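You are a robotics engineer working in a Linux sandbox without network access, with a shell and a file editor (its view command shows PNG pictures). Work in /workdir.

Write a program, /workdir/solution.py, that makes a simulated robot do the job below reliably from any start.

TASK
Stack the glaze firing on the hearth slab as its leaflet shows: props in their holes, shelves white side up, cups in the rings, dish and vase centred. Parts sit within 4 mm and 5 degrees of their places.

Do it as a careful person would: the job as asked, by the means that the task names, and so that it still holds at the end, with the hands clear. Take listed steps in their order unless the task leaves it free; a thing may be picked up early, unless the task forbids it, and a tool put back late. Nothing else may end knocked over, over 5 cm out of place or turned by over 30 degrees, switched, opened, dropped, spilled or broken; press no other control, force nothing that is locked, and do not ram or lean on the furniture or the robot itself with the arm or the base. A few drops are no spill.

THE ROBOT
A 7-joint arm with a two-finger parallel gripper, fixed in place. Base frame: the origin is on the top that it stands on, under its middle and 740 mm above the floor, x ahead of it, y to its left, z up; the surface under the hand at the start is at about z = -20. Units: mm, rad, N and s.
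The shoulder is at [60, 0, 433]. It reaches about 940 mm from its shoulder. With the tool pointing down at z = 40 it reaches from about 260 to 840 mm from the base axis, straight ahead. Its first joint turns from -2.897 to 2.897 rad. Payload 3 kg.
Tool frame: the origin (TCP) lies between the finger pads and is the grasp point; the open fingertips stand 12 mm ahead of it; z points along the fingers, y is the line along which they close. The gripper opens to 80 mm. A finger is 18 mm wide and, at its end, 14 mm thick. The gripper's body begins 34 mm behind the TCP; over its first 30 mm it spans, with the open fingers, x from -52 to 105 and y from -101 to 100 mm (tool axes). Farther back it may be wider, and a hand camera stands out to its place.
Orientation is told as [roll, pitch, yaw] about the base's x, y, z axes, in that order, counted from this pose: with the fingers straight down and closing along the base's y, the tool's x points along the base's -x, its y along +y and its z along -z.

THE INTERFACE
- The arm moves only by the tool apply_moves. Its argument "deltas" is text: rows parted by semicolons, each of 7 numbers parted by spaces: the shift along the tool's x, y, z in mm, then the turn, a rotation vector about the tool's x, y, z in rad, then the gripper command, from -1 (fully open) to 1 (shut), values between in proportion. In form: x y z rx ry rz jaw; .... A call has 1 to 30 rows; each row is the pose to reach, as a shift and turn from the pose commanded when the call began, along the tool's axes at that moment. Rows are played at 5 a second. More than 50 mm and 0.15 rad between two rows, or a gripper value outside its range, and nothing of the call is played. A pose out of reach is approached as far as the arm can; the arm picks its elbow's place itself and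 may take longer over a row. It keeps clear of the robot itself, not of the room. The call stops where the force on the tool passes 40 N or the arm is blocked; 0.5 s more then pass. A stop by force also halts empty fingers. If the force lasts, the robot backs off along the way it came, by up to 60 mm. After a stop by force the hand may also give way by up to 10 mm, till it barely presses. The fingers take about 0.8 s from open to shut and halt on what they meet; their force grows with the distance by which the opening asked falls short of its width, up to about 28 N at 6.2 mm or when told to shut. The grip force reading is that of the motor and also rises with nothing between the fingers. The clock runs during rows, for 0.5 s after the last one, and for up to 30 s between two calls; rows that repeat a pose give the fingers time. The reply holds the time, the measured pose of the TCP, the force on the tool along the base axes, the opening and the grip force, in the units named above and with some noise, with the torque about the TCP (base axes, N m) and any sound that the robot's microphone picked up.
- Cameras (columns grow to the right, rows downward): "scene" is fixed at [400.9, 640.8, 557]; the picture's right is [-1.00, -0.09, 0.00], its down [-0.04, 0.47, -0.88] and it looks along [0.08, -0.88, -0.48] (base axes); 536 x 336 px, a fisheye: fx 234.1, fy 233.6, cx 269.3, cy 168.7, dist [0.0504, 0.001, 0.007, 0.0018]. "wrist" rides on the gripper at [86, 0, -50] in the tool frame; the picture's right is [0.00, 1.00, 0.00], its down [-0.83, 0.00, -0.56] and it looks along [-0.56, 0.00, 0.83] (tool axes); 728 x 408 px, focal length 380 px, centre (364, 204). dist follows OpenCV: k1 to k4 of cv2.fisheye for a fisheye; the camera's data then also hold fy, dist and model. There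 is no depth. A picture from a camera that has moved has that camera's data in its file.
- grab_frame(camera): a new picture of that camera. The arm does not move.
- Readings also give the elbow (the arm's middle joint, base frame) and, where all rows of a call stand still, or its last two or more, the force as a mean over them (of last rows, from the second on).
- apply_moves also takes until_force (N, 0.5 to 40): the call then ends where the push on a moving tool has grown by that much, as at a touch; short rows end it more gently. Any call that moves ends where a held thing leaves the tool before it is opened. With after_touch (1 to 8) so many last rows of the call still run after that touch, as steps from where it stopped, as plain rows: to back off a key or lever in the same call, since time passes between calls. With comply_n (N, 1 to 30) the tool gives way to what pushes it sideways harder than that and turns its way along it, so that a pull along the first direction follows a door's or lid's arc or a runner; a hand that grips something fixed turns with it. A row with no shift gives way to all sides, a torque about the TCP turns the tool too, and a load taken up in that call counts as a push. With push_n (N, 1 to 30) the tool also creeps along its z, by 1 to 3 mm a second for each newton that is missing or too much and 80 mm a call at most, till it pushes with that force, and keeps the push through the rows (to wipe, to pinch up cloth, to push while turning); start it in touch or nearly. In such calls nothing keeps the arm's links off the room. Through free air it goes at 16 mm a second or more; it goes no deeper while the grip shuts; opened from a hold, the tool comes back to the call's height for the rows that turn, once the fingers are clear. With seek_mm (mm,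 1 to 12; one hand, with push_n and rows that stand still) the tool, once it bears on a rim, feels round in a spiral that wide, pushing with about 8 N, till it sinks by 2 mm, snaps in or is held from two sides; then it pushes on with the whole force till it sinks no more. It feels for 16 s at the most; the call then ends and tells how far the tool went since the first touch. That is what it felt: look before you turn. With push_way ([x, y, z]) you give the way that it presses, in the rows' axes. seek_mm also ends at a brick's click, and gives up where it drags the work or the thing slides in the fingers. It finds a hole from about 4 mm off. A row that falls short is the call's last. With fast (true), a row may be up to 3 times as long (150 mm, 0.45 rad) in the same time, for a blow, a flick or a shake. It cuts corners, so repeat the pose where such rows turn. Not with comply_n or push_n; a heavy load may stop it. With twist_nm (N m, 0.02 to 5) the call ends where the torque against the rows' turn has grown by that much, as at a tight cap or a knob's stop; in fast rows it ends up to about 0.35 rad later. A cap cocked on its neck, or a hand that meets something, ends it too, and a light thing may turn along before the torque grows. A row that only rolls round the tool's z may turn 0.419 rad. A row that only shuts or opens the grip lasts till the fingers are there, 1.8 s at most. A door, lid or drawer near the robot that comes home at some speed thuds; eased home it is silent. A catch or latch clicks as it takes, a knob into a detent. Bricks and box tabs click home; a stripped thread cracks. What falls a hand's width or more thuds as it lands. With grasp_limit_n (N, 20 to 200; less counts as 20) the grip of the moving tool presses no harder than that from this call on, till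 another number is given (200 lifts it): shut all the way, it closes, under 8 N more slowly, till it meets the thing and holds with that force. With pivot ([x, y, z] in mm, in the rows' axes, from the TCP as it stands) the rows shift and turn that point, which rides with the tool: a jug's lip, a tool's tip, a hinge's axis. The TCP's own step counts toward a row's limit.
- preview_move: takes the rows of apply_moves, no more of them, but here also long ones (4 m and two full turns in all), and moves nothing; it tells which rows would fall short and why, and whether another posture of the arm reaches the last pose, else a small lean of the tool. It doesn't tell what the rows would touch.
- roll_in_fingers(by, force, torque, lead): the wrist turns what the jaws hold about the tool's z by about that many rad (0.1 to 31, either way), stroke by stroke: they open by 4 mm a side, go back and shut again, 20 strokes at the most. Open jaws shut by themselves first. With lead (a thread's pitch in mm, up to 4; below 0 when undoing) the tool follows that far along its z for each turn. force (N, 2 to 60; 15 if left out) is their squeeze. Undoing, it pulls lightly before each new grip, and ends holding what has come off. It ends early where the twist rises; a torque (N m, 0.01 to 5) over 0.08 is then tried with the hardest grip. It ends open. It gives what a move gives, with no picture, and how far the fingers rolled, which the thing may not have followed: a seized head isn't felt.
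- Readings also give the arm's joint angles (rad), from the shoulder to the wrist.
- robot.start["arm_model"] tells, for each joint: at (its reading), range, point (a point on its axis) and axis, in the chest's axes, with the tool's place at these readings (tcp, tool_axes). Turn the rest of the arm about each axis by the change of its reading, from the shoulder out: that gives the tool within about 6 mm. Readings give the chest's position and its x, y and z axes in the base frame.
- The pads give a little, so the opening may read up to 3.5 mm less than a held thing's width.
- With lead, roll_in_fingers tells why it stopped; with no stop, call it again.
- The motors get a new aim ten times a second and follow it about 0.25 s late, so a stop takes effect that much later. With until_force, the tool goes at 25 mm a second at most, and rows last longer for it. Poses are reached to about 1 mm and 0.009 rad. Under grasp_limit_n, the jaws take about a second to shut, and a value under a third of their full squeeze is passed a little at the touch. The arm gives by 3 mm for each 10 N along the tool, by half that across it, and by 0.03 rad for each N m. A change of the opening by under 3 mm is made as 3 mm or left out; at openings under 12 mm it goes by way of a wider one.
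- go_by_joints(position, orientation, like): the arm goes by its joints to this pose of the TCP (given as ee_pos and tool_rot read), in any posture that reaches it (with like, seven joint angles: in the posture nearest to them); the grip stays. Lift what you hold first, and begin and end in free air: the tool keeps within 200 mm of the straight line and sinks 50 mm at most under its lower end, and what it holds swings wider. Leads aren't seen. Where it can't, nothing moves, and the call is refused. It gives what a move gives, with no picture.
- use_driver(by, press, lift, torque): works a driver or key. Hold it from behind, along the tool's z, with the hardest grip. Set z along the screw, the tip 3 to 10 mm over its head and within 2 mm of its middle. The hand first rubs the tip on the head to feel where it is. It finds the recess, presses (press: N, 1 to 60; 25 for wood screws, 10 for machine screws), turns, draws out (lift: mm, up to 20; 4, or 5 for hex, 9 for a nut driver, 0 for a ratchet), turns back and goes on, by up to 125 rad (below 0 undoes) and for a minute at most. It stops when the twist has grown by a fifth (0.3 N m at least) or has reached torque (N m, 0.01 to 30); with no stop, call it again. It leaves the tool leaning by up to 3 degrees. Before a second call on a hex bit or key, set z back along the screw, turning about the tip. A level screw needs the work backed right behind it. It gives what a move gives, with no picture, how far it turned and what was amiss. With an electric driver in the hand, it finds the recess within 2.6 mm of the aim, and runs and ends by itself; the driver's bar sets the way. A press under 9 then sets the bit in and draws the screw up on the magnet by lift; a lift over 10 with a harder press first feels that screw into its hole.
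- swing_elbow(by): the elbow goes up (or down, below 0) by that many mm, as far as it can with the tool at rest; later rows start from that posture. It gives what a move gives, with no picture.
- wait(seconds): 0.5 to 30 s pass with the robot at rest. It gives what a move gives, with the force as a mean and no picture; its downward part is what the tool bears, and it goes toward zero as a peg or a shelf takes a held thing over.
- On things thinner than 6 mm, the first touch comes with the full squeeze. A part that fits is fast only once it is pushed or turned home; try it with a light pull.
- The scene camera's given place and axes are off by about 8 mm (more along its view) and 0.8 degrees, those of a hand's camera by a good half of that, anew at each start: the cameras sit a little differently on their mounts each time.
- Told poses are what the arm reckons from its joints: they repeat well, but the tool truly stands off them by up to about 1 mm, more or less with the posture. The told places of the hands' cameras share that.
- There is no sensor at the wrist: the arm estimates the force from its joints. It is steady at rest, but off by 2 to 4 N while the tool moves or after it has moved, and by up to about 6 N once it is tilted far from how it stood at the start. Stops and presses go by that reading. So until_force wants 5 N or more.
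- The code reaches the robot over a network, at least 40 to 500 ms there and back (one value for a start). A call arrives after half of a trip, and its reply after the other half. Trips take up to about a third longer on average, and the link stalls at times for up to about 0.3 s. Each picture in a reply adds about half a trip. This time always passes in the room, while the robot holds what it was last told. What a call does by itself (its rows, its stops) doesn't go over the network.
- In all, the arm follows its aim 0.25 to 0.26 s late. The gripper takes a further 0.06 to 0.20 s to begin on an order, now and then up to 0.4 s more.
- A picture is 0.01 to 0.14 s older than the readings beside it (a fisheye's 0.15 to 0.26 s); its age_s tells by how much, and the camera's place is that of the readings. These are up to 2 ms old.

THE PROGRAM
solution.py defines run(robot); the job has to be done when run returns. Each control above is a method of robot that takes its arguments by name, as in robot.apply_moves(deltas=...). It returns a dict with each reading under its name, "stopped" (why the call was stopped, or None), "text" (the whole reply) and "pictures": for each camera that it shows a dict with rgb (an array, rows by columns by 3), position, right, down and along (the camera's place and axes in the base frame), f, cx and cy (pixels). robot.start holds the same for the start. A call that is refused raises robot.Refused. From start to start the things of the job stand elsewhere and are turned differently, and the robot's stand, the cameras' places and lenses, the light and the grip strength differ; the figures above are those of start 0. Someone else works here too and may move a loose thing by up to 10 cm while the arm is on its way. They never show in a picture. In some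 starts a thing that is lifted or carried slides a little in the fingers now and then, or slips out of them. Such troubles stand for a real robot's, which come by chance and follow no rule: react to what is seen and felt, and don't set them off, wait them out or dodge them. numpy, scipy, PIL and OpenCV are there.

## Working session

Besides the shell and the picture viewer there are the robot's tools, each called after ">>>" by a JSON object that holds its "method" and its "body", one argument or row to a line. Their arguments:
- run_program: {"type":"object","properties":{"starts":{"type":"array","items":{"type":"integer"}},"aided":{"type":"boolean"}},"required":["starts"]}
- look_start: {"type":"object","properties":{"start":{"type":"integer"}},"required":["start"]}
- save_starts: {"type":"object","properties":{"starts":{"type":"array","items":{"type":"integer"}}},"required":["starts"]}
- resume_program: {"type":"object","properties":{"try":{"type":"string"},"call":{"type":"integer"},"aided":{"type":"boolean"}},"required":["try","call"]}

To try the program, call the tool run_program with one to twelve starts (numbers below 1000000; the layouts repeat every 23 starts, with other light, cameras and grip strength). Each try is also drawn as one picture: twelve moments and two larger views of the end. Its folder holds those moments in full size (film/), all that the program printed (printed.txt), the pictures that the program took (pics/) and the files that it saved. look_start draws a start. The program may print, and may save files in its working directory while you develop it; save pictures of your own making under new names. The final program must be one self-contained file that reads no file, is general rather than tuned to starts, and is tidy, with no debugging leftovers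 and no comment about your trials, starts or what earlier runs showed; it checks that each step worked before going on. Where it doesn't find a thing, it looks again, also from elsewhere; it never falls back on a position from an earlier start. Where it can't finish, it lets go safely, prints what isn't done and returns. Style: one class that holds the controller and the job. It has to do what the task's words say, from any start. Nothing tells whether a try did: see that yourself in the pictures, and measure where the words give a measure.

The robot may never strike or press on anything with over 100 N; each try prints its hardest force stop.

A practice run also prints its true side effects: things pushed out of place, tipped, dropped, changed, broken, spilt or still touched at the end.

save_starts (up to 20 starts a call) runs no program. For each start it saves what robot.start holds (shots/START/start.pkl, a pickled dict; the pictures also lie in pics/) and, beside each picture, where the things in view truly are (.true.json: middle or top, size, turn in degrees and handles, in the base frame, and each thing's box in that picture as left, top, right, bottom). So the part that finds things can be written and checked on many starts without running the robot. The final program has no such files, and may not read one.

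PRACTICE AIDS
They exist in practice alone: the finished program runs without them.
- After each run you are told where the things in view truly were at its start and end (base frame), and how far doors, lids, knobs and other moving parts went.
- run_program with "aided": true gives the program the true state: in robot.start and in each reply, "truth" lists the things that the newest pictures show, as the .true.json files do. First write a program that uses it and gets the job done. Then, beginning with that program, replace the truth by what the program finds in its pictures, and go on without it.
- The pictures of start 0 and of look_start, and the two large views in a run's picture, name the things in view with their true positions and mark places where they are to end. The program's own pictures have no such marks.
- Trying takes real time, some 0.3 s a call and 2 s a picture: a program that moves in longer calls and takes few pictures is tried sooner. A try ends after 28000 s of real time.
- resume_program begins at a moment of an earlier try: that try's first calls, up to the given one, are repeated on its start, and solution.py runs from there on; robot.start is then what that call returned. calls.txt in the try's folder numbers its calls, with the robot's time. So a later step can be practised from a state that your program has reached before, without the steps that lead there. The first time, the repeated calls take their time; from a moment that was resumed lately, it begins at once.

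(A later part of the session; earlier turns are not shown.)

```bash
cd /workdir; cat tmp/dev_lib.py tmp/dev_run.py; cat tmp/t61.py; cat tmp/t32.py
```

```text
import pickle,time,os,traceback
np.set_printoptions(precision=2,suppress=True,linewidth=200)
LOG=open('log.txt','w')
def log(*a):
    print(*a,file=LOG,flush=True)
def tkind(t):
    n=t['name']
    if n=='kiln shelf': return 'shelf'
    if n=='hearth slab': return 'slab'
    if 'prop' in n: return n.split()[0]
    if 'glazed' in n: return n.split()[-1]
class Spy:
    def __init__(s,r): s.r=r;s.start=r.start;s.Refused=r.Refused;s.last=r.start;s.truth=r.start.get('truth');s.calls=0
    def done(s,name,o,extra=''):
        s.calls+=1;s.last=o
        log('      #%d t%.1f %s'%(s.calls,o['t'],name),np.array(o['ee_pos']),'w%.1f'%o['gripper_width'],'F',np.array(o['ft_force']),o.get('stopped') or '',extra,o.get('sound') or '');return o
    def go_by_joints(s,**k):
        try: o=s.r.go_by_joints(**k);return s.done('joints',o,'dq%.2f'%np.abs(np.array(o['joint angles'])-k['like']).max())
        except s.r.Refused as e: log('      REFUSED',np.array(s.last['joint angles']),np.array(k['like']),str(e)[:150]);raise
    def apply_moves(s,**k): return s.done('moves%d'%(k['deltas'].count(';')+1),s.r.apply_moves(**k))
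    def wait(s,**k): return s.done('wait',s.r.wait(**k))
    def grab_frame(s,**k):
        o=s.r.grab_frame(**k);s.calls+=1;s.truth=o.get('truth');return o
def show(x):
    if isinstance(x,Record) and hasattr(x,'pos'): return '%s%s%s'%(x.kind,np.round(x.pos,1),np.round(x.R[:,2],2))
    if isinstance(x,Record) and hasattr(x,'grip'): return 'move %s -> %s cost %.1f lean %.0f'%(show(x.part),show(x.goal),x.cost,np.degrees(tilt_of(-x.grip.tool.R[:,2])))
    if isinstance(x,Record) and hasattr(x,'share'): return 'fit %s n%d s%.2f'%(show(x.thing),x.count,x.share)
    if isinstance(x,Record) and hasattr(x,'rgb'): return 'v%d'%x.n
    if isinstance(x,Record) and hasattr(x,'q_back'): return 'stand %s q%s open%.0f'%(show(x.tool),x.q,x.opening)
    if isinstance(x,Record): return 'rec'
    if isinstance(x,(list,tuple)) and x and isinstance(x[0],Record): return '['+' '.join(map(show,x))+']'
    if isinstance(x,(list,tuple)) and len(x)>3: return '[..%d]'%len(x)
    return str(x).replace('\n','')[:80]
class Dev(KilnStacker):
    n=0;depth=0;k=0
    def picture(s,told=None):
        v=super().picture(told)
        pickle.dump(dict(rgb=v.rgb,pos=v.tool.pos,R=v.tool.R,width=v.width,truth=s.robot.truth,t=s.robot.last['t'],f=v.f,state=s.state()),open('v%03d.pkl'%s.n,'wb'));v.n=s.n;s.n+=1
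        log('      pic v%d'%v.n)
        return v
    def state(s): return {k:v for k,v in s.__dict__.items() if k not in('robot','depth')}
    def err(s,p):
        T=[t for t in s.robot.truth or [] if tkind(t)==p.kind]
        if not T: return '?'
        t=min(T,key=lambda t:norm(np.array(t['centre'])-p.pos));d=p.pos-t['centre']
        return str(np.round(d,1))+'t%d'%t['tilt'] if norm(d)<40 else '?'
    def advance(s):
        pickle.dump(s.state(),open('state%d.pkl'%s.robot.calls,'wb'));log('STATE',s.robot.calls,'cpu %.0f'%time.process_time())
        if s.robot.calls>800: raise Stuck('dev limit')
        super().advance()
    def take_stock(s,views):
        super().take_stock(views)
        log('   stock slab',show(s.slab),'placed',[(p.kind,s.err(p)) for p in s.placed()],'missing',s.missing())
        for p in s.parts: log('     ',show(p),'s%.2f'%getattr(p,'share',0),getattr(p,'sure',None),s.err(p))
    def check_load(s,view):
        a=s.load;r=super().check_load(view)
        if s.load: log('   load',show(s.load),'change',np.round(pose_error(a,s.load),3),'err',s.err(carried(view.tool,s.load)))
        return r
def traced(name):
    f=getattr(Dev,name)
    def g(s,*a,**k):
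        log(' '*s.depth+'>',name,*map(show,a));s.depth+=1
        try: r=f(s,*a,**k)
        except Exception as e: log(' '*s.depth+'!',name,repr(e));raise
        finally: s.depth-=1
        if r is not None: log(' '*s.depth+'<',name,show(r))
        return r
    setattr(Dev,name,g)
for name in 'touch_down feel_for_hole find_slab calibrate look_round search sighted_shift take stack_shift lower release put confirm let_go inspect_stack rise'.split():
    if hasattr(Dev,name): traced(name)
def traced_fn(name):
    f=globals()[name]
    def g(*a,**k):
        t=time.process_time();r=f(*a,**k);log('    .',name,show(r),'%.1fs'%(time.process_time()-t));return r
    globals()[name]=g
for name in 'choose_move make_room fit_held fit_held_shelf'.split(): traced_fn(name)
_m=Dev.match
def _match(s,thing,*a,**k):
    r=_m(s,thing,*a,**k)
    if r.count: log('    . match',thing.kind,np.round(r.thing.pos-thing.pos,1),'n%d s%.2f'%(r.count,r.share),s.err(r.thing))
    return r
Dev.match=_match


def run(robot):
    k=Dev(Spy(robot))
    try: k.run()
    except Exception:
        log(traceback.format_exc());print(traceback.format_exc()[-600:])
    print('t',k.robot.last['t'],'calls',k.robot.calls,'cpu %.0f'%time.process_time())
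from t56 import load
from t58 import *
def nm(o): return getattr(o,'name',o.kind)
def why(b,p,g,obs,q0,slack=SLACK):
    C=turned_copies(p,True);T=tools_on(C,g);lift=way_out(p,obs);out=[]
    for pos,R in zip(T.pos,T.R):
        if R[2,2]>0.1: continue
        t=body('tool',pos,R);Q=postures(t);Q=Q[Q[:,3]>STRETCHED]
        if not len(Q): continue
        hg=[(float(gap(pos,R,hand_balls(g.width+slack),[o])),nm(o)) for o in obs];hg=min(hg)
        ag=np.array([arm_gap(Q,[o]) for o in obs]);i=ag.min(0).argmax()
        cr=crowding(body('t',pos[None],R[None]),g.width,g.width+slack,lift,obs)[0]
        out.append((min(hg[0]-2,ag[:,i].min()-6),'tilt%.0f hand %.1f %s arm %.1f %s crowd %.1f strain %.1f'%(tilt_of(-R[:,2])/DEG,*hg,ag[:,i].min(),nm(obs[ag[:,i].argmin()]),cr,strain(Q[i]))))
    return out
for f in sys.argv[1:]:
    b,sl,F,done,gs,q=load(f'/workdir/tmp/np/{f}.pkl');p=next(p for p in F if p.kind==gs[0].kind)
    obs=furniture(b,sl)+done+[o for o in F if o is not p];print(f,pd(b,p));A=[]
    for g in grips(p.kind):
        if g.width<40 and (g.tool.R[1,1]<0 or not 25*DEG<tilt_of(-g.tool.R[:,2])): continue
        A+=[(m,'l%.0f w%.0f %s '%(tilt_of(-g.tool.R[:,2])/DEG,g.width,g.tool.pos.round())+s) for m,s in why(b,p,g,obs,q)]
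    A.sort(reverse=True)
    for m,s in [a for a in A if 'w27' in a[1]][:4]+[a for a in A if 'w27' not in a[1]][:4]: print('    ',s)
# replay the recorded inspections through take_stock
import sys,re;sys.path.insert(0,'/workdir/tmp');sys.path.insert(0,'/workdir')
from sv import lv
import time,pickle
exec(open('/workdir/solution.py').read())
np.set_printoptions(precision=2,suppress=True,linewidth=170)
def mk(st):
    k=KilnStacker.__new__(KilnStacker);k.__dict__.update(vars(st));return k
if __name__=='__main__':
  run=sys.argv[1]
  for s in sys.argv[2:]:
    L=open(f'runs/{run}_start{s}/log.txt').read().split('\n');cnt=0;out=[]
    for i,l in enumerate(L):
        if '> inspect_stack' in l and cnt<5:
            m=next(re.search(r'< look_round \[(.*)\]',x) for x in L[i:] if '< look_round' in x);cnt+=1
            V=[lv(run,s,int(a[1:])) for a in m.group(1).split()];k=mk(V[-1].st);n=len(k.placed());t=time.time();k.take_stock(V)
            out.append('v%d %d->%d miss%s unsure%s %.0fs'%(V[0].n,n,len(k.placed()),k.missing(),[p.kind for p in k.parts if not p.sure],time.time()-t))
        if '> confirm' in l:
            m=next(re.search(r'pic v(\d+)',x) for x in L[i:] if 'pic v' in x);v=lv(run,s,int(m.group(1)));k=mk(v.st);k.picture=lambda:v
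            out.append(str(k.confirm([x for x in k.steps if x.part and not x.part.sure][-1]))[0])
    print(s,' '.join(out))
```

```bash
cd /workdir; sed -n '720,742p;775,1066p' runs/023_start75/log.txt | cut -c1-190 | grep -v -E "wait|joints"
```

```text
      pic v74
    . fit_held short[460.  449.5 129.9][ 0. -0.  1.] 0.0s
   load short[ 2.   0.  13.1][-0.17 -0.   -0.98] change [0. 0.] err [ 0.   0.5 -0.1]t0
  > stack_shift v74 [458.4  450.13 119.5 ]
    . match shelf [ 1.5 -0.1  0.1] n62 s0.90 [0.1 0.6 0.1]t0
    . match short [ 0.6 -0.9 -0. ] n11 s1.00 [-1.1 -0.5 -0.5]t180
  < stack_shift [ 1.28 -0.1   0.  ]
  > touch_down tool[459.8 450.3 132.8][-0.07 -0.16 -0.98] [0. 0. 1.]
      #328 t614.1 moves9 [460.5 450.3 133. ] w26.6 F [-2.8 -0.5  1.9] stopped in row 9: the force on the tool changed by as much as was asked; the commanded pose now lies on the row's line, 
  < touch_down 0.2135947123642552
 > release 37.0
      #329 t615.2 moves1 [460.5 450.3 133. ] w36.6 F [-2.6 -0.5  1.6]   
      #330 t616.5 moves3 [462.5 453.4 153.1] w36.6 F [-2.  -0.7 -1.7]   
      #331 t617.8 moves3 [464.6 460.8 201.1] w36.6 F [-1.7  0.2 -1.4]   
> confirm rec
      pic v75
    . match slab [-0.2  0.2 -0. ] n6 s1.00 [ 3.4  3.8 12. ]t0
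    . match short [ 2.7 -0.   0. ] n64 s0.94 [ 0.1  0.1 -0.5]t0
    . match shelf [ 1.7 -0.1  0. ] n139 s0.95 [0.2 0.5 0. ]t0
    . match short [ 1.8 -0.4 -0. ] n34 s0.74 [ 0.2 -0.  -0.5]t180
< confirm True
      #349 t644.3 moves7 [382.5 528.4 143.2] w26.6 F [-0.4 -2.7 -1.1]   
      pic v79
    . fit_held short[383.5 528.  129.5][-0. -0.  1.] 0.0s
   load short[-0.2 -0.  13.7][-0.  0. -1.] change [0. 0.] err [ 0.5 -0.  -0.5]t1
  > stack_shift v79 [379.98 528.48 119.5 ]
    . match shelf [ 2.  -0.2  0.1] n88 s0.98 [0.6 0.4 0.1]t0
    . match short [3.  0.3 0. ] n26 s1.00 [ 0.4  0.4 -0.5]t0
  < stack_shift [ 2.18 -0.08  0.  ]
  > touch_down tool[382.2 528.6 133.2][ 0. -0. -1.] [0. 0. 1.]
      #352 t648.5 moves9 [381.8 528.9 133.2] w26.6 F [-1.7 -3.6  1.7]   
  < touch_down -0.01442550498535411
 > release 37.0
      #353 t649.6 moves1 [381.8 528.6 131.4] w36.6 F [-0.7 -2.5 -2.3]   
      #354 t650.9 moves3 [381.9 528.4 151.8] w36.6 F [-0.6 -0.5 -1.8]   
      #355 t652.3 moves3 [381.9 529.1 201.2] w36.6 F [-0.6 -0.9 -1.2]   
> confirm rec
      pic v80
    . match slab [ 0.1  0.  -0. ] n28 s1.00 [ 3.7  3.7 12. ]t0
    . match short [ 2.7 -0.  -0. ] n61 s0.91 [ 0.7 -0.5 -0.5]t0
    . match shelf [ 1.7 -0.2  0.1] n135 s0.99 [0.3 0.4 0.1]t0
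    . match short [ 2.  -0.6 -0. ] n42 s0.90 [ 0.3 -0.2 -0.5]t180
    . match short [ 2.9 -0.5  0. ] n62 s0.95 [ 0.3 -0.4 -0.5]t0
< confirm True
STATE 357 cpu 530
    . choose_move move dish[546.6 282.8   7. ][0. 0. 1.] -> dish[396.6 466.7 112. ][0. 0. 1.] cost 0.6 lean 0 4.0s
> take move dish[546.6 282.8   7. ][0. 0. 1.] -> dish[396.6 466.7 112. ][0. 0. 1.] cost 0.6 lean 0
      #358 t659.3 moves1 [381.8 529.4 201. ] w70.6 F [-0.7 -0.8 -1.2]   
 > sighted_shift dish[546.6 282.8   7. ][0. 0. 1.]
      pic v81
    . match dish [-0.3  0.1  0. ] n127 s0.81 [ 0.3 -0.1  0. ]t0
 < sighted_shift [-0.32  0.14  0.02]
      #364 t669.9 moves12 [546.2 283.2  12.3] w70.6 F [-0.8 -0.3 -0.7]   
 > sighted_shift dish[546.6 282.8   7. ][0. 0. 1.]
      pic v82
    . match dish [-0.7 -0.1  0. ] n78 s0.90 [-0.1 -0.3  0. ]t0
 < sighted_shift [-0.71 -0.08  0.05]
      #367 t673.1 moves1 [546.2 283.2  12.4] w55.0 F [-0.7 -0.2 -0.5]   
      #368 t674.4 moves3 [546.5 283.1  22.6] w55.0 F [-0.7 -1.  -2.4]   
      #369 t675.9 moves4 [546.2 282.2  67.6] w55.0 F [-0.5 -1.  -1.9]   
> put move dish[546.6 282.8   7. ][0. 0. 1.] -> dish[396.6 466.7 112. ][0. 0. 1.] cost 0.6 lean 0 True
 > lower stand tool[396.6 466.7 117. ][ 0.  0. -1.] q[ 0.89  0.63  0.05  2.08 -0.07  0.43 -2.94] open67 True
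      pic v83
    . fit_held dish[397.4 466.1 157.1][-0.01  0.    1.  ] 0.0s
   load dish[-0.1  0.   5.4][-0. -0. -1.] change [0. 0.] err [1.4 0.1 0.1]t0
  > stack_shift v83 [396.57 466.66 112.  ]
    . match shelf [ 1.9 -0.1  0.1] n50 s1.00 [0.5 0.5 0.1]t0
    . match short [ 3.1 -0.3  0.1] n62 s0.98 [ 0.5 -0.2 -0.4]t0
    . match short [2.8 0.2 0. ] n63 s0.90 [ 0.7 -0.3 -0.5]t0
  < stack_shift [ 1.24 -0.04  0.  ]
      #375 t685.4 moves7 [397.8 467.5 127.1] w54.9 F [-1.5 -1.9 -0.8]   
      pic v84
    . fit_held dish[398.6 467.1 121.6][-0. -0.  1.] 0.0s
   load dish[-0.1  0.   5.4][-0. -0. -1.] change [0. 0.] err [ 0.6  0.1 -0.4]t0
  > stack_shift v84 [396.57 466.66 112.  ]
    . match shelf [-1.8  0.9  0.1] n49 s0.76 [-3.2  1.6  0.1]t0
    . match short [ 3.  -0.5  0.2] n46 s0.95 [ 0.4 -0.4 -0.3]t0
    . match short [2.1 0.2 0. ] n43 s0.90 [ 0.1 -0.4 -0.5]t0
  < stack_shift [0.55 0.07 0.  ]
  > touch_down tool[397.2 466.8 117.4][-0.  0. -1.] [0. 0. 1.]
      #378 t689.4 moves8 [397.7 466.6 117.2] w54.9 F [-1.6 -1.   1.9]   
  < touch_down -0.17862448663854025
 > release 67.3218386941472
      #379 t690.5 moves1 [397.6 466.3 115.7] w66.9 F [-1.7  0.  -0.9]   
      #380 t691.8 moves3 [397.5 466.8 136. ] w66.9 F [-0.4 -2.1 -2. ]   
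      #381 t693.1 moves3 [398.3 465.6 185.4] w66.9 F [-0.4  0.6 -3. ]   
> inspect_stack
 > look_round [396.57 466.66 119.5 ] 270
      #382 t694.3 moves1 [398.5 465.7 185.5] w80.0 F [-0.9  0.5 -3. ]   
      pic v85
      pic v86
      pic v87
 < look_round [v85 v86 v87]
 > search [v85 v86 v87]
    . match slab [-0.2 -0.3 -0. ] n77 s1.00 [ 3.3  3.4 12. ]t0
    . match slab [-0.1  0.1 -0. ] n30 s1.00 [ 3.5  3.7 12. ]t0
    . match slab [-0.3 -0.4 -0. ] n22 s1.00 [ 3.3  3.3 12. ]t0
    . match slab [ 0.  -0.2 -0. ] n24 s1.00 [ 3.6  3.5 12. ]t0
    . match shelf [1.7 0.  0.1] n486 s0.95 [0.3 0.7 0.1]t0
    . match short [2.3 0.  0. ] n174 s0.90 [ 0.6  0.4 -0.5]t180
    . match short [2.7 0.1 0.1] n180 s0.92 [ 0.1  0.2 -0.4]t0
    . match short [2.8 0.2 0.1] n180 s0.95 [ 0.8 -0.3 -0.4]t0
    . match dish [ 1.6 -0.5  0.2] n379 s0.84 [0.1 0.2 0.2]t0
    . match shelf [-0.2  0.2  0.1] n7 s1.00 [0.6 0.1 0.5]t80
   stock slab slab[396.6 466.7  17. ][0. 0. 1.] placed [('tall', '[ 0.3 -0.6  0. ]t0'), ('tall', '[-0.6 -0.9  0. ]t0'), ('tall', '[-0.  -0.5  0. ]t0'), ('cup', '[-0.9 -0.4  0.5]t0'), ('cup',
      shelf[160.7 633.9  71.4][0.7  0.7  0.17] s0.89 True [ 0.7 -0.1  0.4]t80
      vase[678.1 280.1  33. ][0. 0. 1.] s0.88 True [1.1 0.1 0. ]t0
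STATE 391 cpu 538
    . choose_move move shelf[160.7 633.9  71.4][0.7  0.7  0.17] -> shelf[396.6 466.7 147. ][0. 0. 1.] cost 1.6 lean 90 0.4s
> take move shelf[160.7 633.9  71.4][0.7  0.7  0.17] -> shelf[396.6 466.7 147. ][0. 0. 1.] cost 1.6 lean 90
      #392 t712.3 moves1 [434.7 448.1 296.4] w23.2 F [-2.7 -1.6 -1. ]   
 > sighted_shift shelf[160.7 633.9  71.4][0.7  0.7  0.17]
      pic v88
    . match shelf [-0.1  0.1 -0. ] n48 s1.00 [ 0.6 -0.   0.4]t80
 < sighted_shift [-0.12  0.09 -0.  ]
      #396 t719.5 moves13 [142.  637.5 128.4] w23.2 F [-0.8 -1.4 -1.5]   
 > sighted_shift shelf[160.7 633.9  71.4][0.7  0.7  0.17]
      pic v89
    . match shelf [-0.2  0.2 -0. ] n159 s0.94 [0.5 0.1 0.3]t80
 < sighted_shift [-0.23  0.17 -0.05]
      #399 t722.5 moves1 [142.1 637.9 128.7] w10.0 F [-1.2 -2.8 -0.2]   
      #400 t724.0 moves4 [141.  636.4 142.6] w10.0 F [-1.1  1.1 -7.3]   
      #401 t725.7 moves5 [133.5 628.3 197.6] w10.0 F [-0.6 -0.6 -5.8]   
> put move shelf[160.7 633.9  71.4][0.7  0.7  0.17] -> shelf[396.6 466.7 147. ][0. 0. 1.] cost 1.6 lean 90 True
 > lower stand tool[426.8 414.3 147. ][-0.5   0.87  0.  ] q[0.37 0.89 0.1  1.93 1.46 1.53 1.9 ] open18 True
      pic v90
    . fit_held_shelf shelf[395.6 466.2 181.4][-0.  0.  1.] 1.2s
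   load shelf[-2.   0.1 61.1][-0. -1.  0.] change [2.81 0.03] err [-0.4  0.2 -0.6]t0
  > stack_shift v90 [396.57 466.66 147.  ]
    . match shelf [-0.1 -0.3 -0. ] n26 s0.77 [-1.6  0.4 -0. ]t0
    . match short [ 0.2 -0.2  0. ] n14 s1.00 [-1.5  0.1 -0.5]t180
    . match short [ 3.2 -0.4 -0.3] n59 s0.92 [ 0.5 -0.2 -0.8]t0
    . match short [ 1.9  0.9 -0.1] n53 s0.89 [-0.1  0.3 -0.6]t0
  < stack_shift [ 1.98  0.11 -0.  ]
      #407 t739.2 moves6 [430.  413.8 156.8] w10.0 F [ 0.1 -3.2 -4.7]   
      pic v91
    . fit_held_shelf shelf[399.5 465.8 156.9][-0. -0.  1.] 1.3s
   load shelf[-2.1  0.  61.1][-0. -1.  0.] change [0.1 0. ] err [ 0.5 -0.2 -0.1]t0
  > stack_shift v91 [396.57 466.66 147.  ]
    . match shelf [ 2.3 -0.5 -0.1] n44 s0.89 [ 0.9  0.2 -0.1]t0
    . match short [ 2.7  0.1 -0.1] n59 s0.95 [ 0.1  0.2 -0.6]t0
    . match short [1.6 1.6 0. ] n18 s0.89 [-0.5  1.1 -0.5]t0
  < stack_shift [ 2.22  0.09 -0.  ]
  > touch_down tool[430.1 414.3 146.9][-0.48  0.88  0.  ] [0. 0. 1.]
      #410 t744.7 moves9 [430.1 414.6 147.1] w10.0 F [ 0.3 -4.   1.8]   
  < touch_down 0.20189243493388176
 > release 18.259999999999998
      #411 t746.8 moves2 [429.9 414.2 147.1] w18.0 F [ 0.4 -3.7 -1.5]   
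      #412 t748.9 moves3 [439.4 396.7 145.4] w18.0 F [ 0.6 -0.5 -1.7]   
      #413 t751.0 moves3 [463.5 353.4 146.7] w18.0 F [-0.8 -1.8 -1.4]   
> inspect_stack
 > look_round [396.57 466.66 147.  ] 270
      #414 t752.5 moves1 [463.4 353.4 146.6] w79.8 F [-0.8 -1.9 -1.3]   
      pic v92
      pic v93
      pic v94
 < look_round [v92 v93 v94]
 > search [v92 v93 v94]
    . match slab [-0.1 -0.1 -0. ] n63 s1.00 [ 4.4  3.6 12. ]t0
    . match slab [-0.3 -0.2 -0. ] n21 s1.00 [ 4.3  3.5 12. ]t0
    . match slab [-0.1 -0.1 -0. ] n18 s1.00 [ 4.5  3.6 12. ]t0
    . match slab [ 0.2  0.1 -0. ] n24 s1.00 [ 4.8  3.7 12. ]t0
    . match shelf [ 0.6  0.9 -2.4] n672 s0.44 [-2.8  1.5 -2.4]t0
   stock slab slab[396.6 466.7  17. ][0. 0. 1.] placed [('tall', '[ 0.3 -0.6  0. ]t0'), ('tall', '[-0.6 -0.9  0. ]t0'), ('tall', '[-0.  -0.5  0. ]t0'), ('cup', '[-0.9 -0.4  0.5]t0'), ('cup',
      vase[678.1 280.1  33. ][0. 0. 1.] s0.88 True [1.1 0.1 0. ]t0
      shelf[400.  466.6 145.5][ 0.03 -0.    1.  ] s0.71 True [ 0.   0.6 -1.5]t0
STATE 425 cpu 546
    . choose_move move shelf[400.  466.6 145.5][ 0.03 -0.    1.  ] -> shelf[396.6 466.7 147. ][0. 0. 1.] cost 1.6 lean 90 0.8s
> take move shelf[400.  466.6 145.5][ 0.03 -0.    1.  ] -> shelf[396.6 466.7 147. ][0. 0. 1.] cost 1.6 lean 90
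      #426 t772.7 moves1 [467.7 450.3 328. ] w18.8 F [-2.3 -0.4 -1.2]   
 > sighted_shift shelf[400.  466.6 145.5][ 0.03 -0.    1.  ]
      pic v95
    . match shelf [0.6 0.  0. ] n58 s0.27 [ 0.6  0.7 -1.4]t0
 ! take Setback('the shelf is not where it was')
> rise
      #432 t783.3 moves4 [489.6 375.9 219.9] w18.8 F [ 1.1 -1.5 -2.9]   
> look_round [400.04 466.62 145.53] 320
      #433 t784.8 moves1 [489.5 376.  219.8] w80.0 F [ 1.1 -1.5 -3. ]   
      pic v96
      pic v97
      pic v98
< look_round [v96 v97 v98]
> search [v96 v97 v98]
    . match slab [ 0.  0. -0.] n80 s1.00 [ 4.6  3.7 12. ]t0
    . match slab [-0.1 -0.  -0. ] n27 s1.00 [ 4.4  3.7 12. ]t0
    . match slab [-0.   0.1 -0. ] n25 s1.00 [ 4.6  3.8 12. ]t0
    . match slab [ 0.3 -0.1 -0. ] n28 s1.00 [ 4.9  3.6 12. ]t0
    . match shelf [1.8 0.1 0.1] n148 s1.00 [0.3 0.8 0.1]t0
    . match shelf [ 0.1 -0.1  1.6] n672 s0.92 [0.1 0.5 0.1]t0
   stock slab slab[396.6 466.7  17. ][0. 0. 1.] placed [('tall', '[ 0.3 -0.6  0. ]t0'), ('tall', '[-0.6 -0.9  0. ]t0'), ('tall', '[-0.  -0.5  0. ]t0'), ('cup', '[-0.9 -0.4  0.5]t0'), ('cup',
      vase[678.1 280.1  33. ][0. 0. 1.] s0.88 True [1.1 0.1 0. ]t0
      shelf[400.1 466.5 147.1][0. 0. 1.] s0.92 True [0.1 0.5 0.1]t0
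STATE 444 cpu 549
    . choose_move move shelf[400.1 466.5 147.1][0. 0. 1.] -> shelf[396.6 466.7 147. ][0. 0. 1.] cost 1.7 lean 90 0.7s
> take move shelf[400.1 466.5 147.1][0. 0. 1.] -> shelf[396.6 466.7 147. ][0. 0. 1.] cost 1.7 lean 90
      #445 t803.6 moves1 [486.1 433.3 372. ] w18.4 F [-2.5 -3.  -0.3]   
 > sighted_shift shelf[400.1 466.5 147.1][0. 0. 1.]
      pic v99
    . match shelf [-0.6 -0.4 -0. ] n46 s0.98 [-0.4  0.1  0. ]t0
 < sighted_shift [-0.56 -0.44 -0.01]
      #451 t815.1 moves12 [430.3 414.  146.7] w18.4 F [ 1.1 -5.1 -2.5]   
 > sighted_shift shelf[400.1 466.5 147.1][0. 0. 1.]
      pic v100
    . match shelf [-0.4 -0.1 -0. ] n164 s1.00 [-0.2  0.5  0. ]t0
 < sighted_shift [-0.37 -0.09 -0.04]
      #454 t818.1 moves1 [430.3 413.7 147.1] w10.0 F [ 0.1 -4.8  1.3]   
      #455 t819.2 moves2 [429.8 414.2 152.8] w10.0 F [ 1.1 -2.3 -7.4]   
      #456 t820.7 moves3 [430.6 413.7 182.4] w10.0 F [ 0.5 -2.7 -6.8]   
> put move shelf[400.1 466.5 147.1][0. 0. 1.] -> shelf[396.6 466.7 147. ][0. 0. 1.] cost 1.7 lean 90 True
 > lower stand tool[426.8 414.3 147. ][-0.5   0.87  0.  ] q[0.37 0.89 0.1  1.93 1.46 1.53 1.9 ] open18 True
      pic v101
    . fit_held_shelf shelf[395.7 467.  181.1][-0.  0.  1.] 1.4s
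   load shelf[-1.   0.  61.6][-0. -1.  0.] change [1.26 0.01] err [-0.3  0.   0.1]t0
  > stack_shift v101 [396.57 466.66 147.  ]
    . match shelf [-0.1 -0.4 -0. ] n24 s0.71 [-1.5  0.3 -0. ]t0
    . match short [ 0.2 -0.1  0. ] n14 s1.00 [-1.5  0.3 -0.5]t180
    . match short [ 3.3 -0.4 -0.3] n59 s0.90 [ 0.7 -0.3 -0.8]t0
    . match short [ 1.9  1.  -0.1] n53 s0.81 [-0.1  0.5 -0.6]t0
  < stack_shift [ 2.08  0.1  -0.  ]
      #460 t826.7 moves6 [430.3 413.9 157.2] w10.0 F [-0.8 -2.5 -4.8]   
      pic v102
    . fit_held_shelf shelf[399.6 466.1 156.5][-0.  0.  1.] 1.2s
   load shelf[-1.1  0.1 61.6][-0. -1.  0.] change [0.06 0.  ] err [-0.4  0.1 -0.5]t0
  > stack_shift v102 [396.57 466.66 147.  ]
    . match shelf [ 2.3 -1.  -0.2] n44 s0.89 [ 0.9 -0.4 -0.2]t0
    . match short [ 2.8 -0.4 -0.4] n59 s0.89 [ 0.2 -0.3 -0.9]t0
    . match short [1.3 1.3 0. ] n16 s1.00 [-0.7  0.8 -0.5]t0
  < stack_shift [ 2.19 -0.35 -0.  ]
  > touch_down tool[430.3 413.4 146.9][-0.5   0.87  0.  ] [0. 0. 1.]
      #463 t832.2 moves9 [430.3 413.5 147. ] w10.0 F [-0.8 -4.2  1.9]   
  < touch_down 0.08996357559865942
 > release 18.259999999999998
      #464 t834.2 moves2 [430.1 413.3 147. ] w18.0 F [ 0.6 -4.1 -2.3]   
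      #465 t835.5 moves3 [439.8 395.9 145. ] w18.0 F [-0.8 -2.1 -2. ]   
      #466 t836.9 moves3 [465.  351.9 146.5] w18.0 F [ 0.1 -2.1 -1.9]   
> inspect_stack
 > look_round [396.57 466.66 147.  ] 270
      #467 t838.2 moves1 [464.9 352.1 146.4] w79.6 F [ 0.2 -2.3 -1.9]   
      pic v103
      pic v104
      pic v105
 < look_round [v103 v104 v105]
 > search [v103 v104 v105]
    . match slab [-0.  -0.2 -0. ] n64 s1.00 [ 4.5  3.4 12. ]t0
    . match slab [-0.1 -0.  -0. ] n22 s1.00 [ 4.5  3.6 12. ]t0
    . match slab [-0.2 -0.2 -0. ] n18 s1.00 [ 4.4  3.5 12. ]t0
    . match slab [ 0.3 -0.2 -0. ] n24 s1.00 [ 4.9  3.5 12. ]t0
    . match shelf [ 0.7  0.6 -2.2] n672 s0.42 [-2.7  1.2 -2.2]t0
   stock slab slab[396.6 466.7  17. ][0. 0. 1.] placed [('tall', '[ 0.3 -0.6  0. ]t0'), ('tall', '[-0.6 -0.9  0. ]t0'), ('tall', '[-0.  -0.5  0. ]t0'), ('cup', '[-0.9 -0.4  0.5]t0'), ('cup',
      vase[678.1 280.1  33. ][0. 0. 1.] s0.88 True [1.1 0.1 0. ]t0
      shelf[400.1 466.3 145.5][0.03 0.   1.  ] s0.70 True [ 0.1  0.3 -1.5]t0
```

```bash
cd /workdir; cat src/p2_vision.py
```

```text
# ---------------------------------------------------------------- seeing

# An edge shows either as a step between two tones or as a thin dark line.
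STEP, LINE = 0, 1


def camera_of(view, mount):
    """A picture's camera, with the mount's error: a shift, a turn and a change of focal length."""
    return body("camera", to_world(view.tool, CAMERA_AT + mount[:3]), view.tool.R @ CAMERA_AXES @ turn(mount[3:6]),
                f=view.f + mount[6], centre=view.centre)


def project(camera, points):
    p = to_local(camera, points)
    return np.where(p[..., 2:] > 15, p[..., :2] / np.maximum(p[..., 2:], 15) * camera.f + camera.centre, -1e4)


def in_frame(camera, pixels, border=2):
    return (np.abs(pixels - camera.centre) < camera.centre - border).all(-1)


def sample(image, pixels):
    pixels = pixels.astype(np.float32)
    return cv2.remap(image, pixels[..., 0], pixels[..., 1], cv2.INTER_LINEAR, borderMode=cv2.BORDER_REPLICATE)


def fingers(view):
    """The fingers as they stood in a picture, as blocks."""
    half = view.width / 2
    return [block(view.tool, [-x, min(a, b), low], [x, max(a, b), high], "finger")
            for x, thick, low, high in ((10, 16, -8, 13), (11, 22, -20, 3), (12, 28, -40, -10))
            for a, b in ((half - 1.5, half + thick), (1.5 - half, -half - thick))]


def prisms(thing):
    """A thing as convex pieces: pairs of parallel faces, given by normals, middles and half gaps."""
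    if thing.kind == "block":
        return [(np.eye(3), np.zeros(3), thing.half)]
    if thing.kind == "shelf":
        return [(np.vstack([heading(np.arange(3) * 60 * DEG), UP]), np.zeros(4), np.r_[[SHELF_FLAT] * 3, SHELF_HALF])]
    half = HALF[thing.kind]
    pieces = {"tall": [(4 - half, half - 4, 13.5), (-half, half, 5)], "cup": [(-half, half, 22)],
              "short": [(4 - half, half - 4, 13.5), (-half, half, 5)], "dish": [(-half, half, 28.5)],
              "vase": [(-half, 12, 27), (12, half, 18)]}[thing.kind]
    normals = np.vstack([heading(np.arange(4) * 45 * DEG), UP])
    return [(normals, np.r_[np.zeros(4), (low + high) / 2], np.r_[[radius] * 4, (high - low) / 2])
            for low, high, radius in pieces]


def first_hit(origin, rays, things, grow=0.0):
    """How many lengths each ray goes before it meets one of the things, and which that is (-1: none)."""
    lengths, which = np.full(rays.shape[:-1], np.inf), np.full(rays.shape[:-1], -1)
    for index, thing in enumerate(things):
        more = grow if thing.kind != "block" or thing.name == "finger" else 0
        for normals, middles, halves in prisms(thing):
            slope = np.moveaxis(rays @ (thing.R @ normals.T), -1, 0) + 1e-9
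            shape = (-1,) + (1,) * (rays.ndim - 1)
            centre = (middles - normals @ to_local(thing, origin)).reshape(shape) / slope
            spread = (halves + more).reshape(shape) / np.abs(slope)
            enter, leave = (centre - spread).max(0), (centre + spread).min(0)
            hit = (enter < leave) & (enter > 0) & (enter < lengths)
            lengths[hit], which[hit] = enter[hit], index
    return lengths, which


def in_sight(view, camera, points, others, grow=1.5):
    rays = points - camera.pos
    lengths, _ = first_hit(camera.pos, rays, others + fingers(view), grow)
    return in_frame(camera, project(camera, points)) & (lengths > 1 - 1.5 / norm(rays))


def circle(centre, radius, count):
    """Points on a level circle and its directions there."""
    angles = np.arange(count) * 2 * np.pi / count
    return centre + radius * heading(angles), heading(angles + np.pi / 2)


def segment(a, b, count):
    return a + np.linspace(0.06, 0.94, count)[:, None] * (b - a), np.tile(unit(b - a), (count, 1))


def slab_marks():
    return ([(*circle(centre, RING_RADIUS, 28), LINE) for centre in RINGS]
            + [(*circle(centre, HOLE_RADIUS, 14), STEP) for centre in HOLES]
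            + [(*segment(a, b, 14), STEP) for a, b in zip(SLAB_CORNERS, np.roll(SLAB_CORNERS, 1, 0))])


def shelf_marks(eye):
    """A shelf's contour, coat and holes as seen from a point; from close by its edge, also its creases."""
    marks, top, close = [], SHELF_HALF * UP, norm(eye) < 170 and abs(eye[2]) < 12
    for angle in np.arange(6) * 60 * DEG:
        a, b = heading(angle + np.array([-30, 30]) * DEG) / 0.866
        faces_eye, next_faces_eye = heading(angle + np.array([0, 60]) * DEG) @ eye > SHELF_FLAT
        for face in (top, -top):
            if faces_eye if close else faces_eye != ((eye - face) @ face > 0):
                marks.append((*segment(SHELF_FLAT * a + face, SHELF_FLAT * b + face, 70 if close else 18), STEP))
        if eye[2] > SHELF_HALF and not close:
            marks.append((*segment(COAT_FLAT * a + top, COAT_FLAT * b + top, 12), STEP))
        if faces_eye != next_faces_eye or (close and faces_eye):
            marks.append((*segment(SHELF_FLAT * b - 0.7 * top, SHELF_FLAT * b + 0.7 * top, 20 if close else 4), STEP))
    if abs(eye[2]) > 0.25 * norm(eye):
        marks += [(*circle(hole + np.sign(eye[2]) * top, SHELF_HOLE, 12), STEP) for hole in HOLES]
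    return marks


@functools.lru_cache(None)
def section(kind):
    """A round part's cross-section, less a thin skin, at four cells a mm."""
    half = np.vstack([PROFILES[kind], [0, PROFILES[kind][-1, 1]]])
    corners = ((np.vstack([half, half[::-1] * [-1, 1]]) + 50) * 4).round().astype(np.int32)
    return cv2.erode(cv2.fillPoly(np.zeros((400, 400), np.uint8), [corners], 1), np.ones((3, 3)))


def inside(kind, points):
    cells = np.clip((np.stack([points[..., 2], norm(points[..., :2])]) + 50) * 4 + 0.5, 0, 399).astype(int)
    return section(kind)[cells[0], cells[1]] > 0


def round_marks(kind, eye):
    """The contour of a round part as seen from a point, and its rims."""
    profile, bearing, away = PROFILES[kind], np.arctan2(eye[1], eye[0]), max(np.hypot(*eye[:2]), 1e-3)
    normals = unit(np.diff(profile, axis=0))[:, ::-1] * [1, -1]
    swing = normals[:, 0] * away
    bias = normals[:, 1] * (eye[2] - profile[:-1, 1]) - normals[:, 0] * profile[:-1, 0]
    marks = []
    for j in np.flatnonzero(np.abs(bias) < np.abs(swing)):
        count = int(norm(profile[j + 1] - profile[j]) / 3.2)
        for angle in bearing + np.array([1, -1]) * np.arccos(-bias[j] / swing[j]):
            marks.append(segment(*(profile[j:j + 2, :1] * heading(angle) + profile[j:j + 2, 1:] * UP), count))
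    for j in range(1, len(profile) - 1):
        points, directions = circle(profile[j, 1] * UP, profile[j, 0], int(profile[j, 0] * 2.2))
        facing = np.cos(np.arctan2(points[:, 1], points[:, 0]) - bearing)
        front = facing[:, None] * swing[j - 1:j + 1] > -bias[j - 1:j + 1]
        keep = front.any(1) if j in RIMS[kind] else front[:, 0] != front[:, 1]
        marks.append((points[keep], directions[keep]))
    points, directions = (np.vstack(column) for column in zip(*marks))
    steps = unit(eye - points)[:, None] * np.arange(1.5, 80, 1.5)[:, None]
    shown = ~inside(kind, points[:, None] + steps).any(1)
    return [(points[shown], directions[shown], STEP)]


def outline(thing, camera):
    """The edges that a camera should see of a thing: points and directions in its axes, and their types."""
    eye = to_local(thing, camera.pos)
    if thing.kind in PROFILES:
        marks = round_marks(thing.kind, eye)
    else:
        marks = shelf_marks(eye) if thing.kind == "shelf" else slab_marks()
    points, directions, types = zip(*marks)
    return np.vstack(points), np.vstack(directions), np.repeat(types, [len(p) for p in points])


def find_edges(view, camera, thing, others, reach):
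    """Looks across a thing's expected edges, so many mm to both sides, for the edges in a picture."""
    points, directions, types = outline(thing, camera)
    world = to_world(thing, points)
    seen = in_sight(view, camera, world, others)
    if seen.sum() < 6:
        return None
    points, world, types = points[seen], world[seen], types[seen]
    pixels = project(camera, world)
    along = unit(project(camera, world + 0.1 * directions[seen] @ thing.R.T) - pixels)
    across = along[:, ::-1] * [1, -1]
    scale = camera.f / np.median(to_local(camera, world)[:, 2])
    span = max(reach * scale, 2.0)
    offsets = np.arange(-np.ceil(span) - 2, np.ceil(span) + 2.1, 0.5)
    line = pixels[:, None] + offsets[:, None] * across[:, None]
    tone, light = (np.mean([sample(image, line + side * along[:, None]) for side in (-1.3, 0, 1.3)], 0)
                   for image in (view.tone, view.light))
    grey, lines = tone[..., 0], (types == LINE)[:, None]
    dip = 0.6 * np.minimum(grey[:, :-8], grey[:, 8:]) + 0.2 * (grey[:, :-8] + grey[:, 8:]) - grey[:, 4:-4]
    response, true_response = (np.where(lines, dip, norm(p[:, 6:-2] - p[:, 2:-6])) for p in (tone, light))
    offsets, rows = offsets[4:-4], np.arange(len(points))
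    peaks = (response[:, 1:-1] >= response[:, :-2]) & (response[:, 1:-1] > response[:, 2:])
    merit = peaks * np.sqrt(np.maximum(response[:, 1:-1], 0)) * np.exp(-0.7 * (offsets[1:-1] / span) ** 2)
    best = merit.argmax(1) + 1
    weight = np.clip(response[rows, best] / view.grain - 2.5, 0, 2.5) / 2.5 * (merit.max(1) > 0)
    about = np.clip(best[:, None] + np.arange(-2, 3), 1, len(offsets) - 2)
    best = about[rows, true_response[rows[:, None], about].argmax(1)]
    before, peak, after = (true_response[rows, best + k] for k in (-1, 0, 1))
    offset = offsets[best] + 0.25 * np.clip((after - before) / np.maximum(2 * peak - before - after, 1e-6), -1, 1)
    return Record(view=view, points=points, across=across, pixels=pixels + offset[:, None] * across, scale=scale,
                  weight=weight)


def fit(thing, views, mount, others, slack, reaches, frame=None, mount_slack=None):
    """Moves a thing, and the camera's mount if it is given slack, till its edges lie on those seen.

    `slack` tells how far it may shift along and turn about each axis of `frame` (the base's axes through its
    middle, if none is given). The result holds the thing, the mount, how many edge points were in sight and
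    the share of them that was met.
    """
    frame = frame or body("frame", thing.pos, np.eye(3))
    local = relative(frame, thing)
    slack = np.array(slack if mount_slack is None else [*slack, *mount_slack], float)

    def apply(x):
        x = x * slack
        moved = carried(frame, carried(body("change", x[:3], turn(x[3:6])), local))
        return moved, mount if mount_slack is None else mount + x[6:]

    def misses(x, found):
        moved, mounted = apply(x)
        return np.concatenate([((project(camera_of(e.view, mounted), to_world(moved, e.points)) - e.pixels)
                                * e.across).sum(1) for e in found])

    x, met, found = np.zeros(len(slack)), np.zeros(0), []
    for reach in reaches:
        moved, mounted = apply(x)
        found = [find_edges(view, camera_of(view, mounted), moved, others, reach) for view in views]
        found = [edges for edges in found if edges]
        if not found:
            break
        weight = np.concatenate([edges.weight for edges in found])
        scale = np.concatenate([np.full(len(edges.points), edges.scale) for edges in found])
        miss = misses(x, found)
        J = np.array([misses(x + 1e-3 * e, found) - miss for e in np.eye(len(x))]).T / 1e-3
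        change = np.zeros(len(x))
        for soft in (0.6, 0.4, 0.25, 0.2, 0.2):
            width = np.maximum(soft * reach * scale, 0.6)
            w = weight / (1 + ((miss + J @ change) / width) ** 2) ** 2 / (1 + width ** 2)
            change = -np.linalg.solve(J.T @ (J * w[:, None]) + np.eye(len(x)), J.T @ (w * miss) + x)
        x += change
        met = weight * (np.abs(miss + J @ change) < np.maximum(min(0.6, 0.5 * reach) * scale, 1.0))
    moved, mounted = apply(x)
    return Record(thing=moved, mount=mounted, count=len(met), share=met.mean() if len(met) else 0.0, edges=found,
                  met=met)


def develop(view):
    """Adds a picture's tones, in which edges are found, their grain, and its light, in which they are measured."""
    view.light = cv2.GaussianBlur((view.rgb.astype(np.float32) / 64) ** 2.2, (0, 0), 0.6)
    rgb = np.sqrt(cv2.GaussianBlur(view.rgb.astype(np.float32), (0, 0), 0.6) + 4)
    view.tone = rgb @ np.array([[1 / 3, 1 / 3, 1 / 3], [0.9, 0, -0.9], [-0.45, 0.9, -0.45]], np.float32).T
    view.grain = max(np.percentile(norm(view.tone[::3, 2:] - view.tone[::3, :-2]), 35), 0.03)
    return view


def spot_slab(view, mount):
    """The slab's pose as its rings and holes show in one picture, or None."""
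    camera, pitch = camera_of(view, mount), 2.0
    grey = view.tone[..., 0] ** 2
    dark = np.minimum(1 - grey / cv2.morphologyEx(grey, cv2.MORPH_CLOSE, np.ones((25, 25))), 0.25)
    ticks = np.arange(-300, 301) * pitch
    middle = camera.pos + 200 * camera.R[:, 2]
    plane = np.stack(np.broadcast_arrays(middle[0] + ticks, middle[1] + ticks[:, None], SLAB_Z), -1)
    plan = sample(cv2.GaussianBlur(dark, (0, 0), 1), project(camera, plane)) * in_sight(view, camera, plane, [], 5)
    plan = cv2.GaussianBlur(plan, (0, 0), 0.8) + 0.01 * np.random.default_rng(0).random(plan.shape, np.float32)
    patch = plane[262:339, 262:339] - plane[300, 300]
    best = (0.4, None, None)
    for yaw in np.arange(0, 120, 4) * DEG:
        p = (patch @ rot(2, yaw))[..., None, :]
        marks = (0.6 * np.exp(-((norm(p - RINGS) - RING_RADIUS) / 3.5) ** 2) + (norm(p - HOLES) < 7.5)).sum(-1)
        scores = cv2.matchTemplate(plan, marks.astype(np.float32), cv2.TM_CCOEFF_NORMED)
        _, score, _, (column, row) = cv2.minMaxLoc(scores)
        best = max(best, (score, plane[row + 38, column + 38], yaw), key=lambda entry: entry[0])
    if best[1] is None:
        return None
    fits = [fit(body("slab", best[1], rot(2, best[2] + third * 120 * DEG)), [view], mount, [],
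                (10, 10, 15, 0.02, 0.02, 0.1), (5, 3, 2, 1.5)) for third in range(3)]
    found = max(fits, key=lambda f: f.met.sum())
    if found.share < 0.5 or found.count < 90:
        return None
    yaw = np.arctan2(found.thing.R[1, 0], found.thing.R[0, 0])
    return body("slab", [*found.thing.pos[:2], SLAB_Z], rot(2, yaw))
```

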